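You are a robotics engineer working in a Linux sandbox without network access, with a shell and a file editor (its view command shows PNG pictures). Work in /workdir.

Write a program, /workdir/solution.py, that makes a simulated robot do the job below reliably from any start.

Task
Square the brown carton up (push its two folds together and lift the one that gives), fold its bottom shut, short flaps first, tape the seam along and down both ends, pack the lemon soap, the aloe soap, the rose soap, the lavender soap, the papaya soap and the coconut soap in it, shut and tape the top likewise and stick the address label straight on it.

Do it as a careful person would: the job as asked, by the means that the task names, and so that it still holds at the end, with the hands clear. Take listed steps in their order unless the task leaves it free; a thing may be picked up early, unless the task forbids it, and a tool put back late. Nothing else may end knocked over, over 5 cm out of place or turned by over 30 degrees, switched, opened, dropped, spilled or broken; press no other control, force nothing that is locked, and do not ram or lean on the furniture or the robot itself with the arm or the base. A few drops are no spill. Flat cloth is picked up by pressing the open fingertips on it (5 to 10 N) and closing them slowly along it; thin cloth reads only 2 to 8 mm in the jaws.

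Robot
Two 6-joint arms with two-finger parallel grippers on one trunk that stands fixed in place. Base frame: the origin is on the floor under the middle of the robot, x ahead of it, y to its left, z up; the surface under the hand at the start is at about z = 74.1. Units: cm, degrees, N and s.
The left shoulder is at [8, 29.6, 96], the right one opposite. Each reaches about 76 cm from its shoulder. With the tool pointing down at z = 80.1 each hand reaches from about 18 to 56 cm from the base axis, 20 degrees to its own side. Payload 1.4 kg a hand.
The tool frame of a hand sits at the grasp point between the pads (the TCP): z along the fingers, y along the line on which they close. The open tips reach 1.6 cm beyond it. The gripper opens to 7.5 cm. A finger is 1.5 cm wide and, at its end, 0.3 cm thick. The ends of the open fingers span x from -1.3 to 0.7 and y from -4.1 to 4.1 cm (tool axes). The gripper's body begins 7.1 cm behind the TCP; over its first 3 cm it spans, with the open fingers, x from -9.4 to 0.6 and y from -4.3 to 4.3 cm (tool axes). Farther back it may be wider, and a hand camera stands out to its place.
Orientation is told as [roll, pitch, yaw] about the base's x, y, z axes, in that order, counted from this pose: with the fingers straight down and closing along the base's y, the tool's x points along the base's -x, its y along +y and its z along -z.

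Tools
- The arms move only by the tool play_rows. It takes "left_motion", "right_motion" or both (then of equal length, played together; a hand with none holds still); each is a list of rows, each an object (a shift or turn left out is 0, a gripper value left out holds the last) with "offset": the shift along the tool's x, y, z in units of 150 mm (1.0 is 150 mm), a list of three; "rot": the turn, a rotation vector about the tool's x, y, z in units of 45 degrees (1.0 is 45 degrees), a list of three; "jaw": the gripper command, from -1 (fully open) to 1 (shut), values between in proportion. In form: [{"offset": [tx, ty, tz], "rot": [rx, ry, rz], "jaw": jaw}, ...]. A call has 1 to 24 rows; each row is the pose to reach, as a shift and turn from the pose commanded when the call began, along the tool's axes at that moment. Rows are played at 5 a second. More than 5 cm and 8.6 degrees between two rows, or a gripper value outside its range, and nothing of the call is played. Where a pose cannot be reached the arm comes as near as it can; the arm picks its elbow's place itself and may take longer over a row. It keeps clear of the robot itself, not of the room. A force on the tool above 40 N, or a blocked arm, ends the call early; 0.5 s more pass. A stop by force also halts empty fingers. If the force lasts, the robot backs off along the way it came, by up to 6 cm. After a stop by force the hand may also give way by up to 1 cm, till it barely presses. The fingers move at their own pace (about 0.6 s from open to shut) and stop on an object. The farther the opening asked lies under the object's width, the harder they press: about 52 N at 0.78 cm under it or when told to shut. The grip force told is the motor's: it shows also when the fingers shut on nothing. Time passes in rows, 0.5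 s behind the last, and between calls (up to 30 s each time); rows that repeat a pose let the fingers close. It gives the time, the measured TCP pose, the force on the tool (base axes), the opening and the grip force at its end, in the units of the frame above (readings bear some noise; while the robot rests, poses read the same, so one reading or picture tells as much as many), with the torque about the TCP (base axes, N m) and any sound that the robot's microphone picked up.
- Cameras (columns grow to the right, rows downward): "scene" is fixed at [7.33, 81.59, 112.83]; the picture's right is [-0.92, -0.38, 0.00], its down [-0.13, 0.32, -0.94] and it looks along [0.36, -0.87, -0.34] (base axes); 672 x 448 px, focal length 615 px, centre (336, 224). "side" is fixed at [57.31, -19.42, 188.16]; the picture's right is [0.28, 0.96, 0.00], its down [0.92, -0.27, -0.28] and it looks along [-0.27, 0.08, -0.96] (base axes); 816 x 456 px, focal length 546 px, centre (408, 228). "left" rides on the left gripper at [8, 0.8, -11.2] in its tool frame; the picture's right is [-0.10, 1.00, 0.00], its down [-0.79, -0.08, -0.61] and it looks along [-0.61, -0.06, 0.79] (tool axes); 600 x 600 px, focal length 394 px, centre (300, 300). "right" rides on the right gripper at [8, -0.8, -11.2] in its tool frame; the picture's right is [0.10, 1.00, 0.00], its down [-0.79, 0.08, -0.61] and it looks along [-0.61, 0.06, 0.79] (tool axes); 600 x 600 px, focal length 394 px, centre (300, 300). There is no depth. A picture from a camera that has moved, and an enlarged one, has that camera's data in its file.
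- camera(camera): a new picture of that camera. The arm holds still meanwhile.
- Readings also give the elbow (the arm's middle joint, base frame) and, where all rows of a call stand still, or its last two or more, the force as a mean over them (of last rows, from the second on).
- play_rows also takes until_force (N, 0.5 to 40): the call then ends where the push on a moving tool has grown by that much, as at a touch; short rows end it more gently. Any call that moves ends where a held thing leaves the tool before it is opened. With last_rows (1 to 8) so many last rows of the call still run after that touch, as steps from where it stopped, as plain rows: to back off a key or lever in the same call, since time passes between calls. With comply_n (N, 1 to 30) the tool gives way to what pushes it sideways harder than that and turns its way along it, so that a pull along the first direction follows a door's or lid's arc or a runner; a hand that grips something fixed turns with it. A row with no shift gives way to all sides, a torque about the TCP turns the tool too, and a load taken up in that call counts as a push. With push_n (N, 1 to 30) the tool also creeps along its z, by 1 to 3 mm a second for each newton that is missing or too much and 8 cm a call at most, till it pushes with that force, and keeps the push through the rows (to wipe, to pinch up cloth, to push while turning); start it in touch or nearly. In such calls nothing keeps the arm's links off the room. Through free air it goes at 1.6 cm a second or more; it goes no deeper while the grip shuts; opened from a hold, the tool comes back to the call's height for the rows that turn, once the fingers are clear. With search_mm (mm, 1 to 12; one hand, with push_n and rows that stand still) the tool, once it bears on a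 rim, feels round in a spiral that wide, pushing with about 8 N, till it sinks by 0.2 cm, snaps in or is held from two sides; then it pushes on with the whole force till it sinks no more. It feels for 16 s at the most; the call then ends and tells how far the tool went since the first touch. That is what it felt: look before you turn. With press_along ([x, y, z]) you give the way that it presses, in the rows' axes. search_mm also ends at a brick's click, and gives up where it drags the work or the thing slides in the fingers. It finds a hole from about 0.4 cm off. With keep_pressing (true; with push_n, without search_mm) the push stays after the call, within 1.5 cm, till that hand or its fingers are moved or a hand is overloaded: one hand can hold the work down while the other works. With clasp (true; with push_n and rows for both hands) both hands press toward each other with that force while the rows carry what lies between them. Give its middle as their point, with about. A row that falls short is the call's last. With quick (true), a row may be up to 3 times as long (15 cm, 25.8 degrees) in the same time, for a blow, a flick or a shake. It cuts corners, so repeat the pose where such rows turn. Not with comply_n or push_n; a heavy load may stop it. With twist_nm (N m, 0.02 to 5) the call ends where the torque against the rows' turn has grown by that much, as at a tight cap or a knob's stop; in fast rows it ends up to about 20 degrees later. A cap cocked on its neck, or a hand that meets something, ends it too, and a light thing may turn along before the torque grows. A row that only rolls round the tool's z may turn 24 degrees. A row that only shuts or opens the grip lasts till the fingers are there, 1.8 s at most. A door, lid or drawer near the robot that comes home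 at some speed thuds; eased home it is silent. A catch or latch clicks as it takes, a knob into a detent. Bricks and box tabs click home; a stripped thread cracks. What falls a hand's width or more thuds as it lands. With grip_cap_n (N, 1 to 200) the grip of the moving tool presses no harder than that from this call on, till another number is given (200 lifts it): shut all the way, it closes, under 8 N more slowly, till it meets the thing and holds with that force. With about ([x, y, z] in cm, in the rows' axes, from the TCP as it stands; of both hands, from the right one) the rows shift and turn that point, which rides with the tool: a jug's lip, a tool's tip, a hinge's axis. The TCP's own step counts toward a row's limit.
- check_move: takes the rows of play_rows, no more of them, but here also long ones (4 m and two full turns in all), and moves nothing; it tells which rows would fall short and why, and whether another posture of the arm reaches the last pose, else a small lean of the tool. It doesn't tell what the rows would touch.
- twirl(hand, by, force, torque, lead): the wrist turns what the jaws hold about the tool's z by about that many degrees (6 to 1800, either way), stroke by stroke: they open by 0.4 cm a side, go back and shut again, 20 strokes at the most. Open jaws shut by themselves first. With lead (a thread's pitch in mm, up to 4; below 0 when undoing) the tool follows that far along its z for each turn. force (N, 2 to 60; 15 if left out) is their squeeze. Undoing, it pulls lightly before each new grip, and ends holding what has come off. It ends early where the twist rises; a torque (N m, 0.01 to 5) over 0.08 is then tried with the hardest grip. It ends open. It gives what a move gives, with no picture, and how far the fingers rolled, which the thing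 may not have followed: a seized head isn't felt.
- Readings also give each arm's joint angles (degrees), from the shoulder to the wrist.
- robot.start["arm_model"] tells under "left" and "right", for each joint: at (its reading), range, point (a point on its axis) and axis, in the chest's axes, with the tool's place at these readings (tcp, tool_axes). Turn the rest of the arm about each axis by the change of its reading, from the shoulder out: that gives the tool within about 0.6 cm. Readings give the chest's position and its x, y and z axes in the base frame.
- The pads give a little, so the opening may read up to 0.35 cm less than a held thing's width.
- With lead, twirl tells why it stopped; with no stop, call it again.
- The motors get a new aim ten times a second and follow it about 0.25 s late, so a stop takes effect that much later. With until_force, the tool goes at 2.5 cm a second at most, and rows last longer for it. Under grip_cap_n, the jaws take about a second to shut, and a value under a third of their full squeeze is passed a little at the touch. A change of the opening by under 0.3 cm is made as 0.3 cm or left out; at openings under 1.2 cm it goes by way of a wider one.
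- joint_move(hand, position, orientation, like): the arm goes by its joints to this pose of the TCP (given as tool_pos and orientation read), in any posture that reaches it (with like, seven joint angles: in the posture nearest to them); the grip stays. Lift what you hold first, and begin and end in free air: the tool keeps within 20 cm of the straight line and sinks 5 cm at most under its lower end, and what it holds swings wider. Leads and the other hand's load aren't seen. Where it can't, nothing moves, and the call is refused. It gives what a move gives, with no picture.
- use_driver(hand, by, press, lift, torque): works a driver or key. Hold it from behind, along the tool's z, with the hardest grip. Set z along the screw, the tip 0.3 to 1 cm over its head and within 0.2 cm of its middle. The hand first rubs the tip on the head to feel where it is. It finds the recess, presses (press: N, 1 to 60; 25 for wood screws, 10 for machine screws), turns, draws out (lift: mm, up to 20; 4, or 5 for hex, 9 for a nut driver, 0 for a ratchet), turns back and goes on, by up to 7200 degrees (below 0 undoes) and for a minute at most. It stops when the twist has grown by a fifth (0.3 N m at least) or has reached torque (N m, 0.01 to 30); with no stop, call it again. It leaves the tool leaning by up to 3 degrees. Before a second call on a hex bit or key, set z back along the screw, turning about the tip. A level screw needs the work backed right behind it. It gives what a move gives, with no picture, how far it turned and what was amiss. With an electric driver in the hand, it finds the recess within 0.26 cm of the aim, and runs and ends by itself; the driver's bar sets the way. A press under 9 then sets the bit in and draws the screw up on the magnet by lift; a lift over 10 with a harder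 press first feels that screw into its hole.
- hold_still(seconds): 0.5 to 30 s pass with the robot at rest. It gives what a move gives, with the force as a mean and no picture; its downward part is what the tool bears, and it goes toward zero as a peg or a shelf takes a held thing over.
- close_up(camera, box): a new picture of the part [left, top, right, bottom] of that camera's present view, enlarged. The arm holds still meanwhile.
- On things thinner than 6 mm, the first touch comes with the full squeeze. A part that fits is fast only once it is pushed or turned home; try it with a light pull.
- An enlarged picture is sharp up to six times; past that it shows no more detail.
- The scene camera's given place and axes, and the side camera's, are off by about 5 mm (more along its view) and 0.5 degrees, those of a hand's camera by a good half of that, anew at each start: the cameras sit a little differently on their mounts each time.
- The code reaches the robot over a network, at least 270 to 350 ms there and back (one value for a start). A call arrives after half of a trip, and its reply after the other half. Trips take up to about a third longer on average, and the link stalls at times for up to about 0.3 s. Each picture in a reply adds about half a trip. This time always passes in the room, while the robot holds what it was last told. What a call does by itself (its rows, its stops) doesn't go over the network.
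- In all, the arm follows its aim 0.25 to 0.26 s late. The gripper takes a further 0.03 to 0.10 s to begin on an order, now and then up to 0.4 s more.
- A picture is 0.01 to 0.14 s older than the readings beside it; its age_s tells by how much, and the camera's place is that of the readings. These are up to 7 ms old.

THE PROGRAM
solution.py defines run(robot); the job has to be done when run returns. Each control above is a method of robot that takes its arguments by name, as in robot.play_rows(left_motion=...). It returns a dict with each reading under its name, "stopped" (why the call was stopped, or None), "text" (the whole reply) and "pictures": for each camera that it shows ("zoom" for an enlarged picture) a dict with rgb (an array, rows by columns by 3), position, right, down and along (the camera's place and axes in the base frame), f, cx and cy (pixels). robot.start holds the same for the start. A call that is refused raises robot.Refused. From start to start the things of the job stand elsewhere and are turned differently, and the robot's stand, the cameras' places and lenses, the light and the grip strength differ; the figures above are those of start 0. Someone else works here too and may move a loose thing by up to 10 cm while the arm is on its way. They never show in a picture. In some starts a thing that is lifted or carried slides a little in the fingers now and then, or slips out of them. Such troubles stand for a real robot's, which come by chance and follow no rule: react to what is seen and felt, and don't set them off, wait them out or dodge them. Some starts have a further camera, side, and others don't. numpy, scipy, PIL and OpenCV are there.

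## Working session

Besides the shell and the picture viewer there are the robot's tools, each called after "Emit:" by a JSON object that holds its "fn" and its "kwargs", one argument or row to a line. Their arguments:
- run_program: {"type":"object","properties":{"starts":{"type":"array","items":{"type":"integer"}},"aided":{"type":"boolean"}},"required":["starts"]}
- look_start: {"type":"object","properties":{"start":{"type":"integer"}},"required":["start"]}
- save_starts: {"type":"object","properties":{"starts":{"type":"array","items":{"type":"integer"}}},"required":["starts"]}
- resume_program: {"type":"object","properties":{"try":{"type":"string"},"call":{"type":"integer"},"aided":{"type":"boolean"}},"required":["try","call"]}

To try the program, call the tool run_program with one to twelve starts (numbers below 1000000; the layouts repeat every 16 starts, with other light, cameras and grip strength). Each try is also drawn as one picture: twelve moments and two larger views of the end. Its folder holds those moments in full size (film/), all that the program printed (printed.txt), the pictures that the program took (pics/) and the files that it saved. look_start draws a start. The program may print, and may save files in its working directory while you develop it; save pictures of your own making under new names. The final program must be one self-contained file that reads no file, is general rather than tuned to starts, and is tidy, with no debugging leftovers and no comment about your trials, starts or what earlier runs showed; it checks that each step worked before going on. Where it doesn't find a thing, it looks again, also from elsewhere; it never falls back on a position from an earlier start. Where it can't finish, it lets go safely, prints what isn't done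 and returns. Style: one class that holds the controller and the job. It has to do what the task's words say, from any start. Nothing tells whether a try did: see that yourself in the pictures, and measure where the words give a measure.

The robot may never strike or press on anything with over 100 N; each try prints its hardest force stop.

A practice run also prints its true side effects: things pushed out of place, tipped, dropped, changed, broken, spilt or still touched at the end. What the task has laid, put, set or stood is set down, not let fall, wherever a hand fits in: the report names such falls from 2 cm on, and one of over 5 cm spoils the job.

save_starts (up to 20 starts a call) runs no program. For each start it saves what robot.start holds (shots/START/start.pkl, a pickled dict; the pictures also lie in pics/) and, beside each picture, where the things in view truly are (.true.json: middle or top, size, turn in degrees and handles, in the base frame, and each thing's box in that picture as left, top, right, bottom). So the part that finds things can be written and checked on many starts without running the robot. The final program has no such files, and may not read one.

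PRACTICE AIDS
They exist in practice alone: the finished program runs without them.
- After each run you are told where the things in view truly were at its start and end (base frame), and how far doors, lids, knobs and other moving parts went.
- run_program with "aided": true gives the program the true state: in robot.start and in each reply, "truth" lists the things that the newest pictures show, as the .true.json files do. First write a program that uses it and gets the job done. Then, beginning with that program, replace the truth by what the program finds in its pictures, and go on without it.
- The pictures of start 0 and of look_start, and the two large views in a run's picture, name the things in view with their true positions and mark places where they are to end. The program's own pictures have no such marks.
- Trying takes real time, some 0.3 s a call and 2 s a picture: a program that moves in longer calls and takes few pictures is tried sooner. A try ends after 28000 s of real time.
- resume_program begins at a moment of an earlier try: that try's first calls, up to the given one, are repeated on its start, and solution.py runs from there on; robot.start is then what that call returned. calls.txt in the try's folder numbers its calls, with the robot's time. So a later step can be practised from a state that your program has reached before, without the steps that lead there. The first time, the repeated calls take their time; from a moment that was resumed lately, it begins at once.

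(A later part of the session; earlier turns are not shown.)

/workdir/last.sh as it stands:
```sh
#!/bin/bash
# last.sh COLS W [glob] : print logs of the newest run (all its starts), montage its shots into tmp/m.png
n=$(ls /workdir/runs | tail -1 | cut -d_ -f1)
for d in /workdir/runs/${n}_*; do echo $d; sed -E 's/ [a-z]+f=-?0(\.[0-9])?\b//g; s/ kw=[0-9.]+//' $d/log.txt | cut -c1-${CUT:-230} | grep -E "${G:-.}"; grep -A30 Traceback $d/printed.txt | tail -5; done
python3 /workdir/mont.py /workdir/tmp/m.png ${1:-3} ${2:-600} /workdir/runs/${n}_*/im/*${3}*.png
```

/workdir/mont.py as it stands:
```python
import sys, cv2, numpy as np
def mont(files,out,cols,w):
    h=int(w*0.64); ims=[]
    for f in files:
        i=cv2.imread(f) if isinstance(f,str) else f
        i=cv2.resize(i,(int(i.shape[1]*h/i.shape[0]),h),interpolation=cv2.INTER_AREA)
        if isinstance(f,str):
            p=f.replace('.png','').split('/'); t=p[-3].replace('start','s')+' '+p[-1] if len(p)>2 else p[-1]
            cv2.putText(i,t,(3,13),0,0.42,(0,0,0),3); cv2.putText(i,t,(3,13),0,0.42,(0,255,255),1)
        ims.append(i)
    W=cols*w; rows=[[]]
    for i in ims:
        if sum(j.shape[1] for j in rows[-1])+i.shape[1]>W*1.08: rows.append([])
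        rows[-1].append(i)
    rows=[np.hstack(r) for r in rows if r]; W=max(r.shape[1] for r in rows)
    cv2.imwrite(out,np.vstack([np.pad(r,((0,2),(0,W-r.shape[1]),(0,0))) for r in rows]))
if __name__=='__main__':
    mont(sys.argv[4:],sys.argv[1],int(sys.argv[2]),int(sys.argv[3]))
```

Emit:
{"fn": "resume_program", "kwargs": {
  "try": "051_start9",
  "call": 244,
  "aided": true
}}

```text
start 9: the program ran to its end; ended at 551 s after 24 calls; force stops 0; side effects: none; picture: runs/052_start9/film.png
truly, at the start (base frame, cm): brown carton middle [39.3, -3.3, 74.2], turned -87.0 degrees; lemon soap middle [47.9, 20.5, 76.7], turned 42.0 degrees; brown carton inside top [34.9, -3.5, 82.4], turned -87.0 degrees; aloe soap middle [54.1, 26.2, 76.7], turned 42.0 degrees; rose soap middle [40.7, 28.4, 76.7], turned 42.0 degrees; lavender soap middle [46.9, 34.0, 76.7], turned 42.0 degrees; papaya soap middle [33.5, 36.3, 76.7], turned 42.0 degrees; coconut soap middle [39.7, 41.9, 76.7], turned 42.0 degrees; address label middle [46.0, -53.9, 82.6], turned -87.0 degrees; brown carton left bottom flap middle [30.4, -0.7, 74.9], turned to 0.0 degrees (shut 90.0, open 0.0); brown carton front bottom flap middle [30.2, -3.7, 74.2], turned to 0.0 degrees (shut 90.0, open 0.0); soap board middle [44.2, 30.8, 74.6], turned 42.0 degrees; brown carton left wall middle [39.2, -0.2, 74.9], turned to 2.0 degrees (shut 90.0, open 0.0); brown carton back bottom flap middle [31.1, -19.7, 75.2], turned to 0.0 degrees (shut 90.0, open 0.0); brown carton left top flap middle [47.9, 0.2, 74.9], turned to 0.0 degrees (shut 90.0, open 0.0); brown carton back wall middle [40.2, -19.2, 75.2], turned to 178.0 degrees (shut 90.0, open 0.0)
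truly, at the end (base frame, cm): brown carton middle [25.6, -4.4, 87.2], turned -89.0 degrees; lemon soap middle [47.9, 20.5, 76.7], turned 42.0 degrees; brown carton inside top [33.8, -4.3, 91.6], turned -89.0 degrees; aloe soap middle [54.1, 26.2, 76.7], turned 42.0 degrees; rose soap middle [40.7, 28.4, 76.7], turned 42.0 degrees; papaya soap middle [33.5, 36.3, 76.7], turned 42.0 degrees; coconut soap middle [39.7, 41.9, 76.7], turned 42.0 degrees; address label middle [34.8, -6.9, 92.6], turned 10.0 degrees; brown carton right bottom flap middle [33.8, -11.3, 91.9], turned to 89.9 degrees (shut 90.0, open 0.0); brown carton front bottom flap middle [29.7, -4.3, 92.2], turned to 90.1 degrees (shut 90.0, open 0.0); brown carton left bottom flap middle [33.8, 2.9, 91.6], turned to 94.0 degrees (shut 90.0, open 0.0); brown carton back bottom flap middle [37.9, -4.1, 92.3], turned to 89.3 degrees (shut 90.0, open 0.0); brown carton right wall middle [33.9, -15.4, 87.2], turned to 90.5 degrees (shut 90.0, open 0.0); brown carton left wall middle [33.7, 7.0, 87.2], turned to 90.5 degrees (shut 90.0, open 0.0); brown carton back wall middle [42.0, -4.0, 87.2], turned to 89.5 degrees (shut 90.0, open 0.0); brown carton right top flap middle [33.9, -15.4, 78.4], turned to 0.0 degrees (shut 90.0, open 0.0)
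truly, parts that move: brown carton left bottom flap turns from 90 (shut) to 0 (open) degrees: 0 at the start, 0 to 94 on the way, 94 at the end; brown carton front bottom flap turns from 90 (shut) to 0 (open) degrees: 0 at the start, 0 to 90.2 on the way, 90.1 at the end; brown carton left wall turns from 90 (shut) to 0 (open) degrees: 2 at the start, 2 to 90.5 on the way, 90.5 at the end; brown carton back bottom flap turns from 90 (shut) to 0 (open) degrees: 0 at the start, 0 to 89.4 on the way, 89.3 at the end; brown carton left top flap turns from 90 (shut) to 0 (open) degrees: 0 at the start, 0 to 0.1 on the way, 0.1 at the end; brown carton back wall turns from 90 (shut) to 0 (open) degrees: 178 at the start, 89.5 to 178 on the way, 89.5 at the end; brown carton right wall turns from 90 (shut) to 0 (open) degrees: 90.5 at the start, 90.5 to 90.5 on the way, 90.5 at the end; brown carton right top flap turns from 90 (shut) to 0 (open) degrees: 0 at the start, 0 to 0 on the way, 0 at the end
```

```bash
cd /workdir && G='LABEL|shot' ./last.sh 4 430 | tail -40; cat dev/exp.py
```

```text
/workdir/runs/052_start9
#248 shot scene : C[33.8 -4.2 87.1] u91 z[  0.    0.  -57.3] sh90 bot[90 94 89 90] top[? 0 ? ?] 
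LABEL [-0.1 -0.9  6.4] 8.0 44 [ 2.6 10.2]
#249 shot left : C[33.8 -4.2 87.1] u91 z[  0.    0.  -57.3] sh90 bot[90 94 89 90] top[? 0 ? ?] 
LABEL [-0.1 -0.9  6.4] 8.0 44 [ 2.6 10.2]
#251 shot scene : C[33.8 -4.2 87.1] u91 z[ -0.   -0.  -57.3] sh90 bot[90 94 89 90] top[? ? ? 0] 
LABEL [ 0.3 -0.9  3.3] 9.0 37 [-0.   6.6]
#253 shot scene : C[33.8 -4.1 87.1] u91 z[ -0.   -0.  -57.3] sh90 bot[90 94 89 90] top[? ? ? 0] 
LABEL [-0.2 -1.   1.1] 9.0 2 [-0.   2.3]
#254 shot left : C[33.8 -4.1 87.1] u91 z[ -0.   -0.  -57.3] sh90 bot[90 94 89 90] top[? ? ? 0] 
LABEL [-0.2 -1.   1.1] 9.0 2 [-0.   2.3]
#256 shot scene : C[33.8 -4.1 87.1] u91 z[ -0.    0.  -57.3] sh90 bot[90 94 89 90] top[? ? ? 0] 
LABEL [-0.2 -1.   1.1] 9.0 5 [-0.1  2.3]
#258 shot scene : C[33.8 -4.1 87.1] u91 z[ -0.   -0.1 -57.3] sh90 bot[90 94 89 90] top[? ? ? 0] 
LABEL [-0.2 -1.1  1.1] 9.0 4 [-0.1  2.3]
#260 shot scene : C[33.9 -4.2 87.1] u91 z[ -0.    0.  -57.3] sh90 bot[90 94 89 90] top[? ? ? 0] 
LABEL [-0.3 -0.9  1.3] 11.0 10 [-0.1  2.7]
#262 shot scene : C[33.9 -4.2 87.1] u91 z[ -0.    0.  -57.3] sh90 bot[90 94 89 90] top[? ? ? 0] 
LABEL [-0.6 -1.1  0.5] 11.0 9 [-0.1  1.1]
#264 shot scene : C[33.9 -4.2 87.1] u91 z[  0.    0.  -57.3] sh90 bot[90 94 89 90] top[0 ? ? ?] 
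LABEL [-0.6 -1.1  0.4] 11.0 9 [-0.1  0.9]
#267 shot scene : C[33.8 -4.2 87.1] u91 z[ -0.1   0.  -57.3] sh90 bot[90 94 89 90] top[? ? ? 0] 
LABEL [-0.5 -1.1  0.1] 10.0 4 [-0.1  0.4]
#268 shot left : C[33.8 -4.2 87.1] u91 z[ -0.1   0.  -57.3] sh90 bot[90 94 89 90] top[? ? ? 0] 
LABEL [-0.5 -1.1  0.1] 10.0 4 [-0.1  0.4]
from hook import *
def run(robot):
    s=Dev(robot,('051_start9',244))
    S=s.seam(BOTTOM)@shift(0,3.3)
    def lab(cam='scene'):
        s.shot(cam,place(S),10)
        t=s.truth['address label']; s.log('LABEL',apply(inverse(S),t['centre']),t['yaw'],t['tilt'],np.array(t['foot_top_z'])-S[2,3])
    def g(x,z,p=30): return S@shift(x,0,z)@turn(y=p+90)@turn(z=90)@pose(-TIP)
    def f(x,z,F=0): return pressing('left',fingertip(apply(S,(x,0,z)),10,-20,-40),-F*Z)
    s.travel('right',g(-2,9)); s.settle({'right':g(-2,9)}); s.travel('left',f(9,6),0); lab(); lab('left')
    d=s.aim['right']@inverse(s.at['right'])
    s.move({'right':d@g(-2.5,5)},step=1); lab()
    s.move({'right':[d@g(-3.6,3),d@g(-4,.8)]},step=.7); lab(); lab('left')
    s.move({'left':[f(4,2),f(4,0,6)]},step=1); lab()
    s.move({'left':[f(4,2),f(0,2),f(0,0,6)]},step=1); lab()
    s.grip('right',1.3); lab()
    s.move({'right':d@g(-8,1.5)},step=.5); lab()
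    s.move({'right':d@shift(-4)@g(-12,5)},step=1.5); lab()
    s.move({'left':[f(0,2),f(-4,2),f(-4,0,6),f(-4,0,6),f(0,6),f(6,8)]},step=1); lab(); lab('left')
```

```bash
cd /workdir; wc -l src/*.py dev/*.py
```

```text
  131 src/a_geometry.py
   85 src/b_arm.py
   52 src/c_things.py
  166 src/e_control.py
  140 src/h_flaps.py
   38 src/i_tape.py
   59 src/j_turn.py
   50 src/k_soaps.py
  122 dev/base.py
   21 dev/dry.py
   19 dev/exp.py
  153 dev/geom.py
  104 dev/hook.py
  731 dev/sol.py
   68 dev/space.py
   64 dev/steps.py
   10 dev/t_kin.py
   22 dev/viz.py
 2035 total
```

View /workdir/tmp/m.png

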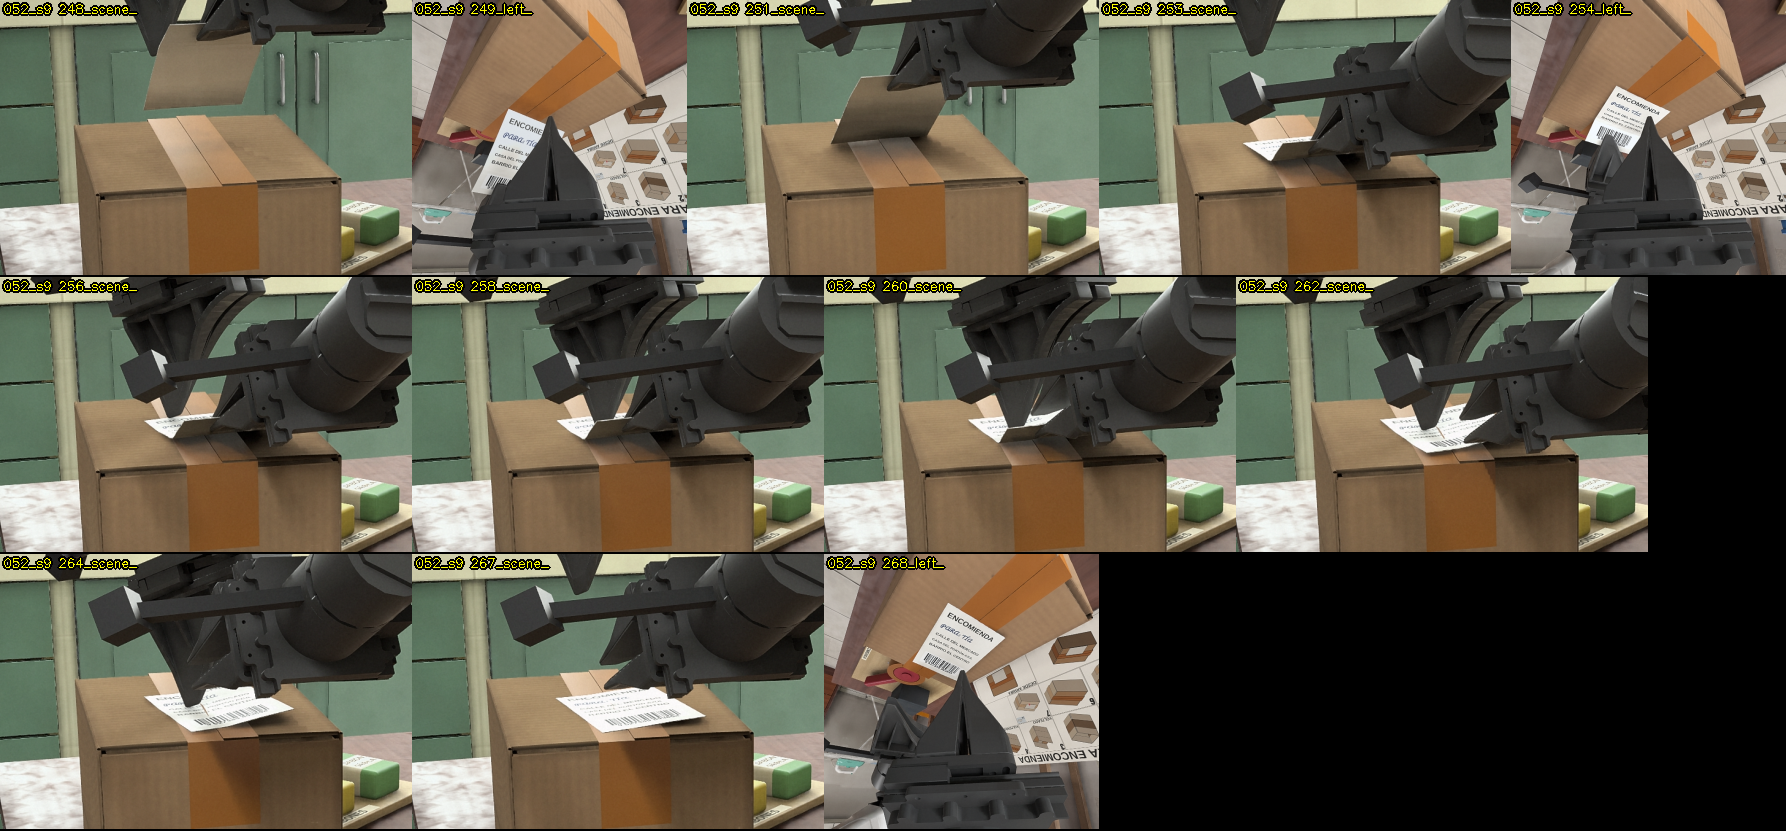

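```bash
cd /workdir && cat src/a_geometry.py src/b_arm.py src/c_things.py src/e_control.py
```

```text
"""Squares a carton up, tapes its bottom, packs six soaps, tapes its top and labels it.

Units are cm, degrees and N. Poses are 4 x 4 matrices in the base frame. The geometry
functions also take stacks of values, so that many candidate motions are rated at once.
"""
import re

import cv2
import numpy as np
from scipy.optimize import least_squares
from scipy.spatial.transform import Rotation

X, Y, Z = np.eye(3)


# Geometry

def vec(*values):
    return np.stack(np.broadcast_arrays(*values), -1).astype(float)


def norm(vectors):
    return np.linalg.norm(vectors, axis=-1)


def unit(vectors):
    return vectors / np.maximum(norm(vectors), 1e-12)[..., None]


def sind(angle):
    return np.sin(np.radians(angle))


def cosd(angle):
    return np.cos(np.radians(angle))


def atan2d(y, x):
    return np.degrees(np.arctan2(y, x))


def wrap(angle, period=360.0):
    return (angle + period / 2) % period - period / 2


def mix(a, b, share):
    return a + (b - a) * np.clip(share, 0, 1)


def from_rotvec(degrees):
    degrees = np.asarray(degrees, float)
    return Rotation.from_rotvec(np.radians(degrees).reshape(-1, 3)).as_matrix().reshape(degrees.shape + (3,))


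def rotvec(matrix):
    turns = Rotation.from_matrix(matrix[..., :3, :3].reshape(-1, 3, 3)).as_rotvec()
    return np.degrees(turns).reshape(matrix.shape[:-2] + (3,))


def pose(position=(0, 0, 0), axes=np.eye(3)):
    position = np.asarray(position, float)
    matrix = np.zeros(np.broadcast_shapes(position.shape[:-1], axes.shape[:-2]) + (4, 4))
    matrix[..., :3, :3], matrix[..., :3, 3], matrix[..., 3, 3] = axes[..., :3, :3], position, 1
    return matrix


def shift(x=0, y=0, z=0):
    return pose(vec(x, y, z))


def turn(x=0, y=0, z=0):
    """A turn by this rotation vector."""
    return pose(axes=from_rotvec(vec(x, y, z)))


def place(matrix):
    return matrix[..., :3, 3]


def heading(matrix, axis=0):
    return atan2d(matrix[..., 1, axis], matrix[..., 0, axis])


def inverse(matrix):
    return np.linalg.inv(matrix)


def apply(matrix, points):
    return (matrix[..., :3, :3] @ np.asarray(points, float)[..., None])[..., 0] + place(matrix)


def blend(a, b, share):
    axes = a[:3, :3] @ from_rotvec(share * rotvec(inverse(a) @ b))
    return pose(place(a) + share * (place(b) - place(a)), axes)


def apart(a, b):
    """Distance and angle between two poses."""
    return norm(place(a) - place(b)), norm(rotvec(inverse(a) @ b))


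def block(frame, xs, ys, zs):
    """A cuboid between these bounds of a frame, as its middle's pose and its half sizes."""
    bounds = np.array([xs, ys, zs], float)
    return frame @ pose(bounds.mean(1)), np.ptp(bounds, axis=1) / 2


def block_gaps(points, blocks):
    """Signed distance of each point of some point sets from the nearest block."""
    points = np.swapaxes(points, -1, -2).astype(np.float32)
    gaps = np.full(points.shape[:-2] + points.shape[-1:], 99, np.float32)
    for middle, half in blocks:
        back = inverse(middle).astype(np.float32)
        over = np.abs(back[..., :3, :3] @ points + back[..., :3, 3:]) - half[:, None].astype(np.float32)
        gaps = np.minimum(gaps, np.sqrt((np.maximum(over, 0) ** 2).sum(-2)) + np.minimum(over.max(-2), 0))
    return gaps


def search(cost, bounds, count=160, rounds=7):
    """Cross-entropy search. The cost takes one column of values for each pair of bounds."""
    random = np.random.default_rng(0)
    low, high = np.array(bounds, float).T
    trials = random.uniform(low, high, (2 * count, len(low)))
    trials[0] = (low + high) / 2
    for _ in range(rounds):
        costs = cost(*trials.T[:, :, None])
        elite = trials[np.argsort(costs)[:count // 10]]
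        spread = elite.std(0) + (high - low) / 100
        trials = np.clip(random.normal(elite[random.integers(4, size=count)], 0.7 * spread), low, high)
        trials[:4] = elite[:4]
    return elite[0], costs.min()
# The arms

SIDE = {"left": 1.0, "right": -1.0}
OTHER = {"left": "right", "right": "left"}
DOWNWARD = turn(y=180)
JOINT_RANGE = np.array([[-148, 173], [-88, 118], [2, 175], [-88, 88], [2, 178], [-118, 118]], float)
JOINT_STIFFNESS = vec(80, 80, 80, 10, 10, 10)
UPPER_ARM, FOREARM, FOREARM_BEND, WRIST_LINK = 26.4, 25.22, 13.76, 7.4
KNUCKLE = vec(-4.4, 0, -16.63)
TIP = vec(-0.3, 0, 1.6)
WIDE_OPEN = 7.5
NO_BALLS = np.zeros((0, 4))
FINGER_BALLS = np.array([
    [0.1, 0.2, 1.1, 0.5], [-1, 0.2, 1.1, 0.5], [0, 0.4, -0.5, 0.6], [-2.2, 0.4, -0.5, 0.6],
    [-0.2, 0.7, -2.1, 0.8], [-3.3, 0.7, -2.1, 0.8], [-0.4, 0.9, -3.8, 1], [-2.8, 0.9, -3.8, 1],
    [-5.1, 0.9, -3.8, 1], [-0.7, 1.2, -5.8, 1.3], [-4.2, 1.2, -5.8, 1.3], [-7.8, 1.2, -5.8, 1.3]])
PALM_BALLS = np.array(
    [[x, y, -8.8, 2.1] for x in (-1.1, -4.4, -7.7) for y in (-2.6, 2.6)]
    + [[-1.1, 0, -8.8, 2], [-7.7, 0, -10, 2.3], [-4.4, 0, -12.5, 3.2], [-4.4, 0, -16.6, 3.4]]
    + [[x, 0, -12.8, 0.9] for x in (1, 3.5, 6)] + [[8.7, 0, -12, 1.8]])


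def arm_joints(hand, tool):
    """Joint angles for a tool pose, and the degrees left to the nearest stop."""
    side = SIDE[hand]
    x, y, z = np.moveaxis(apply(tool, KNUCKLE) - vec(6, 30 * side, 96), -1, 0)
    local = turn(z=-atan2d(y, x)) @ tool @ DOWNWARD
    pitch = atan2d(local[..., 0, 2], local[..., 2, 2])
    roll = -np.degrees(np.arcsin(np.clip(local[..., 1, 2], -1, 1)))
    spin = atan2d(local[..., 1, 0], local[..., 1, 1])
    out, up = np.hypot(x, y) - 2 + WRIST_LINK * sind(pitch), z + WRIST_LINK * cosd(pitch)
    stretch = (out**2 + up**2 - UPPER_ARM**2 - FOREARM**2) / (2 * UPPER_ARM * FOREARM)
    bend = np.degrees(np.arccos(np.clip(stretch, -1, 1)))
    q2 = atan2d(out, up) - atan2d(FOREARM * sind(bend), UPPER_ARM + FOREARM * cosd(bend))
    q3 = bend + FOREARM_BEND
    joints = vec(-side * atan2d(y, x), q2, q3, wrap(pitch + 180 - q2 - q3), 90 + side * roll, side * spin)
    return joints, np.minimum(joint_margin(joints), (0.985 - stretch) * 150)


def joint_margin(joints):
    return np.minimum(joints - JOINT_RANGE[:, 0], JOINT_RANGE[:, 1] - joints).min(-1)


def arm_chain(hand, joints):
    """The tool pose, and points along the upper arm, the forearm and the wrist."""
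    side = SIDE[hand]
    q1, q2, q3, q4, q5, q6 = np.moveaxis(joints, -1, 0)

    def along(angle):
        return vec(sind(angle) * cosd(q1), -side * sind(angle) * sind(q1), cosd(angle))

    shoulder = vec(6, 30 * side, 96) + 2 * along(90)
    wrist = shoulder + UPPER_ARM * along(q2) + FOREARM * along(q2 + q3 - FOREARM_BEND)
    knuckle = wrist + WRIST_LINK * along(q2 + q3 + q4)
    axes = turn(z=-side * q1) @ turn(y=q2 + q3 + q4 - 180) @ turn(x=side * (q5 - 90)) @ turn(z=side * q6)
    links = [shoulder + length * along(q2) for length in (13, 20, 26)]
    links += [wrist - length * along(q2 + q3) for length in (0, 4, 8, 12, 16, 21)]
    links.append(knuckle + 6 * along(q2 + q3 + q4 - 90))
    return pose(knuckle, axes @ DOWNWARD) @ pose(-KNUCKLE), np.stack(links, -2)


def arm_balls(hand, joints, opening, load=NO_BALLS):
    """Centres and radii of balls that cover an arm, with their distances from the fingertips."""
    tool, links = arm_chain(hand, joints)
    finger = FINGER_BALLS + vec(0, opening / 2, 0, 0)
    balls = np.r_[finger, finger * vec(1, -1, 1, 1), PALM_BALLS, load]
    centres = balls[:, :3] @ np.swapaxes(tool[..., :3, :3], -1, -2) + place(tool)[..., None, :]
    count = links.shape[-2]
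    return (np.concatenate([centres, links], -2), np.r_[balls[:, 3], [3.8] * count],
            np.r_[np.abs(balls[:, 2] - TIP[2]), [20] * count])


def pressing(hand, tool, force, point=TIP):
    """The command under which the soft arm, held at this pose, exerts a force at a point of the tool."""
    joints = arm_joints(hand, tool)[0]
    here = apply(arm_chain(hand, joints)[0], point)
    nudged = apply(arm_chain(hand, joints[..., None, :] + 0.01 * np.eye(6))[0], point)
    levers = (nudged - here[..., None, :]) / 100 / np.radians(0.01)
    torques = (levers * np.asarray(force, float)[..., None, :]).sum(-1)
    return arm_chain(hand, joints + np.degrees(torques / JOINT_STIFFNESS))[0]


def fingertip(point, lean_x, lean_y, yaw):
    """The tool pose with the fingertips at a point, pointing down and leaning toward +x and +y."""
    return pose(point, turn(lean_y, -lean_x) @ turn(z=yaw) @ DOWNWARD) @ pose(-TIP)
# The things. The carton's frame lies in its middle: x along the long walls, z toward the top.

LENGTH, WIDTH, HALF_HEIGHT, FLAP, BOARD = 22.0, 16.0, 5.1, 8.0, 0.36
FRONT, LEFT, BACK, RIGHT = range(4)
BOTTOM, TOP = range(2)
ROBOT_BLOCKS = [block(pose(), (-10, 14), (-42, 42), (84.5, 89.5)), block(pose(), (-2.5, 2.5), (-2.5, 2.5), (89, 200))]


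def wall_frame(wall, shear=90):
    """A frame in the middle of a wall's inner face: x along it, y into the carton."""
    x, y, yaw = ((WIDTH / 2 * cosd(shear), -WIDTH / 2 * sind(shear), 0), (LENGTH / 2, 0, 180 - shear))[wall % 2]
    return turn(z=180 * (wall // 2)) @ shift(x, y) @ turn(z=yaw)


def flap_frame(wall, end, angle, shear=90):
    """A frame on a flap's crease: x along it, y toward the flap's inner side, z to its free edge."""
    crease = HALF_HEIGHT - BOARD * (wall % 2)
    return wall_frame(wall, shear) @ turn(y=180 * (end == BOTTOM)) @ shift(z=crease) @ turn(x=-angle)


def half_span(wall):
    return (LENGTH, WIDTH)[wall % 2] / 2


def carton_blocks(carton, shear, flaps):
    """The walls by their number, and the flaps by end and wall."""
    blocks = {}
    for wall in range(4):
        half = half_span(wall)
        blocks[wall] = block(carton @ wall_frame(wall, shear), (-half, half), (-BOARD, 0), (-HALF_HEIGHT, HALF_HEIGHT))
        for end in (BOTTOM, TOP):
            frame = carton @ flap_frame(wall, end, flaps[end][wall], shear)
            blocks[end, wall] = block(frame, (BOARD - half, half - BOARD), (-BOARD, 0), (0, FLAP))
    return blocks


# The gun's frame lies in its handle: x toward the roller, z up as it lies on its side.

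ROLL, ROLLER, ROLLER_RADIUS, GUN_WEIGHT = vec(12.5, 2.5, 0), vec(23.3, -3.25, 0), 1.25, 4.3
GUN_BALLS = np.array([[*ROLL + 3 * vec(cosd(angle), sind(angle), 0), 3] for angle in range(0, 360, 60)]
                     + [[-4.5, 0, 0, 1.8], [5, 0, 0, 1.8], [19, -1.5, 0, 2.5], [22.8, -2.6, -1.5, 1.4], [22.8, -2.6, 1.5, 1.4]])


def gun_grasp(along, lean, reverse=False):
    return shift(along, 0, -0.4) @ turn(y=180 - lean) @ turn(z=180 * reverse)


def gun_blocks(gun):
    return [block(gun, (-6, 7), (-1.1, 1.1), (-3, 1.6)), block(gun, (7, 24.5), (-4.5, 8), (-3, 3))]


SOAPS = ("lemon", "aloe", "rose", "lavender", "papaya", "coconut")
class Packer:
    """The controller and the job."""

    def __init__(self, robot):
        self.robot = robot
        self.at, self.force, self.width = {}, {}, {}
        self.read(robot.start)
        self.aim = dict(self.at)
        self.astray = set(SIDE)
        self.opening = {hand: WIDE_OPEN for hand in SIDE}
        self.load = {hand: NO_BALLS for hand in SIDE}
        self.table = None
        self.carton, self.shear, self.flaps = None, 2.0, np.zeros((2, 4))
        self.furniture = {}

    # Talking to the robot

    def call(self, name, **arguments):
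        reply = getattr(self.robot, name)(**arguments)
        self.read(reply)
        return reply

    def read(self, reply):
        for hand in SIDE:
            if hand + "_tool_pos" in reply:
                axes = Rotation.from_euler("xyz", reply[hand + "_orientation"], degrees=True).as_matrix()
                self.at[hand] = pose(reply[hand + "_tool_pos"], axes) @ DOWNWARD
                self.force[hand] = np.array(reply.get(hand + "_mean force", reply[hand + "_ft_force"]))
                self.width[hand] = reply[hand + "_gripper_width"]

    def play(self, paths, **options):
        """Plays one pose a row for each hand. Tells whether they got to the end."""
        for hand, path in paths.items():
            if arm_joints(hand, np.array(path))[1].min() < 0:
                raise RuntimeError(f"the {hand} arm can't reach that far")
        for first in range(0, max(map(len, paths.values())), 24):
            parts = {hand: np.array(path[first:first + 24]) for hand, path in paths.items()}
            motions = {}
            for hand, part in parts.items():
                steps = inverse(self.aim[hand]) @ part
                jaw = 1 - 2 * self.opening[hand] / WIDE_OPEN
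                motions[hand + "_motion"] = [{"offset": offset.tolist(), "rot": rot.tolist(), "jaw": float(jaw)}
                                             for offset, rot in zip(place(steps) / 15, rotvec(steps) / 45)]
            reply = self.call("play_rows", **motions, **options)
            short = re.findall(r"(left|right) hand out of reach\D*(\d+)", reply["text"])
            if reply["stopped"]:
                self.aim.update({hand: self.at[hand] for hand in paths})
                self.astray.update(paths)
                return False
            if short:
                self.aim.update({hand: part[int(short[0][1]) - 1] for hand, part in parts.items()})
                self.astray.update(hand for hand, _ in short)
                return False
            self.aim.update({hand: part[-1] for hand, part in parts.items()})
        return True

    def move(self, ways, step=2.5, bend=6.0, rest=0, **options):
        """Goes in straight lines through the poses given for each hand, by so many cm and degrees a row."""
        ways = {hand: [self.aim[hand], *np.reshape(way, (-1, 4, 4))] for hand, way in ways.items()}
        paths = {hand: [] for hand in ways}
        for leg in range(max(map(len, ways.values())) - 1):
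            ends = {hand: (way + [way[-1]] * (leg + 1))[leg:leg + 2] for hand, way in ways.items()}
            rows = max(1, int(np.ceil(np.max([np.divide(apart(*pair), (step, bend)) for pair in ends.values()]))))
            for hand, pair in ends.items():
                paths[hand] += [blend(*pair, (row + 1) / rows) for row in range(rows)]
        return self.play({hand: path + path[-1:] * rest for hand, path in paths.items()}, **options)

    def settle(self, goals, within=0.25, most=3.0, tries=3):
        """Makes up for the arms' softness: aims beyond the goals, by so many cm at most, till the hands are there."""
        for _ in range(tries):
            aims = {}
            for hand, goal in goals.items():
                distance, angle = apart(goal, self.at[hand])
                if distance > within or angle > 6 * within:
                    wanted, got, aimed = arm_joints(hand, np.array([goal, self.at[hand], self.aim[hand]]))[0]
                    beyond = arm_chain(hand, aimed + wanted - got)[0]
                    aims[hand] = blend(goal, beyond, min(1.0, most / max(apart(goal, beyond)[0], 0.01)))
            if not aims or not self.move(aims, step=1.0):
                break

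    def anchor(self, hand):
        """Rows count from the commanded pose. This sets it anew, in free air, once it is in doubt."""
        if hand in self.astray:
            tool = self.at[hand]
            angles = Rotation.from_matrix((tool @ DOWNWARD)[:3, :3]).as_euler("xyz", degrees=True)
            try:
                self.call("joint_move", hand=hand, position=place(tool).tolist(), orientation=angles.tolist())
            except self.robot.Refused:
                return
            self.aim[hand] = tool
            self.astray.remove(hand)

    def grip(self, hand, opening):
        self.opening[hand] = opening
        self.play({hand: [self.aim[hand]] * 5})
        return self.width[hand]

    def wait(self, seconds):
        self.call("hold_still", seconds=seconds)

    # Keeping clear

    def room(self, *but):
        """The blocks of all that stands about, besides the carton and the table."""
        return ROBOT_BLOCKS + [part for name, parts in self.furniture.items() if name not in but for part in parts]

    def panels(self, *but):
        return [part for name, part in carton_blocks(self.carton, self.shear, self.flaps).items() if name not in but]

    def top(self):
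        return block(pose(), (0, 150), (-150, 150), (self.table - 30, self.table))

    def rest(self, hand):
        """Where a hand is out of the way."""
        return fingertip((30, 32 * SIDE[hand], 100), 20, 0, 0)

    def balls(self, hand, tool=None):
        joints = arm_joints(hand, self.at[hand] if tool is None else tool)[0]
        return arm_balls(hand, joints, self.opening[hand], self.load[hand])

    def risk(self, hand, tools, blocks, touched=(), other=None, clear=2.0):
        """How near each of some ways comes to joint stops, to blocks and to the other arm.

        The fingertips may meet the touched blocks. The other hand stays, unless its way is given.
        """
        margin = arm_joints(hand, tools)[1]
        centres, radii, depths = self.balls(hand, tools)
        lack = np.maximum(clear + radii - block_gaps(centres, blocks),
                          np.minimum(clear, depths / 3 - 1.2) + radii - block_gaps(centres, touched))
        theirs, their_radii, _ = self.balls(OTHER[hand], other)
        squares = ((centres**2).sum(-1)[..., None] + (theirs**2).sum(-1)[..., None, :]
                   - 2 * centres @ np.swapaxes(theirs, -1, -2))
        between = (np.sqrt(np.abs(squares).astype(np.float32)) - their_radii.astype(np.float32)).min(-1)
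        lack = np.maximum(np.maximum(lack, clear + 1 + radii - between), 0)
        short = np.maximum(12 - margin, 0)
        return (lack.max(-1)**2 + (lack**2).sum(-1) / 8 + (short / 5)**2 + 50 * (margin < 2)).sum(-1)

    def travel(self, hand, goal, opening=None, blocks=None):
        """Takes a hand through free air to a pose, round whatever is in the way."""
        blocks = self.room() + self.panels() + [self.top()] if blocks is None else blocks
        self.opening[hand] = self.opening[hand] if opening is None else opening
        self.anchor(hand)
        start, end = arm_joints(hand, np.array([self.aim[hand], goal]))[0]

        def way(detour, count):
            share = np.linspace(0, 1, count)[:, None]
            joints = (mix(start, end, share) + np.sin(np.pi * share) * vec(*detour[:6])
                      + np.sin(2 * np.pi * share) * vec(*detour[6:]))
            low, high = np.minimum(start, end), np.maximum(start, end)
            limits = np.minimum(JOINT_RANGE[:, 0] + [4, 4, 30, 4, 8, 4], low), np.maximum(JOINT_RANGE[:, 1] - 8, high)
            return arm_chain(hand, np.clip(joints, *limits))[0]

        def cost(*detour):
            tools = way(detour, 22)
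            length = norm(np.diff(place(tools), axis=-2)).sum(-1)
            return self.risk(hand, tools[:, 1:-1], blocks, clear=3) * (length + 10) / 50 + norm(vec(*detour))[:, 0] / 15

        detour = np.zeros(12)
        if cost(*detour[:, None, None])[0] > 1.5:
            detour = search(cost, [(-size, size) for size in (30, 40, 40, 45, 30, 30, 15, 20, 20, 20, 15, 15)], 80, 9)[0]
        tools = way(detour, 300)
        length, angle = apart(tools[:-1], tools[1:])
        rows = np.cumsum(np.maximum(length / 3.6, angle / 7.2))
        ends = np.searchsorted(rows, np.linspace(0, rows[-1], int(rows[-1]) + 2)[1:-1])
        if not self.play({hand: [*tools[ends + 1], goal]}):
            raise RuntimeError(f"the {hand} hand was stopped on its way")
```

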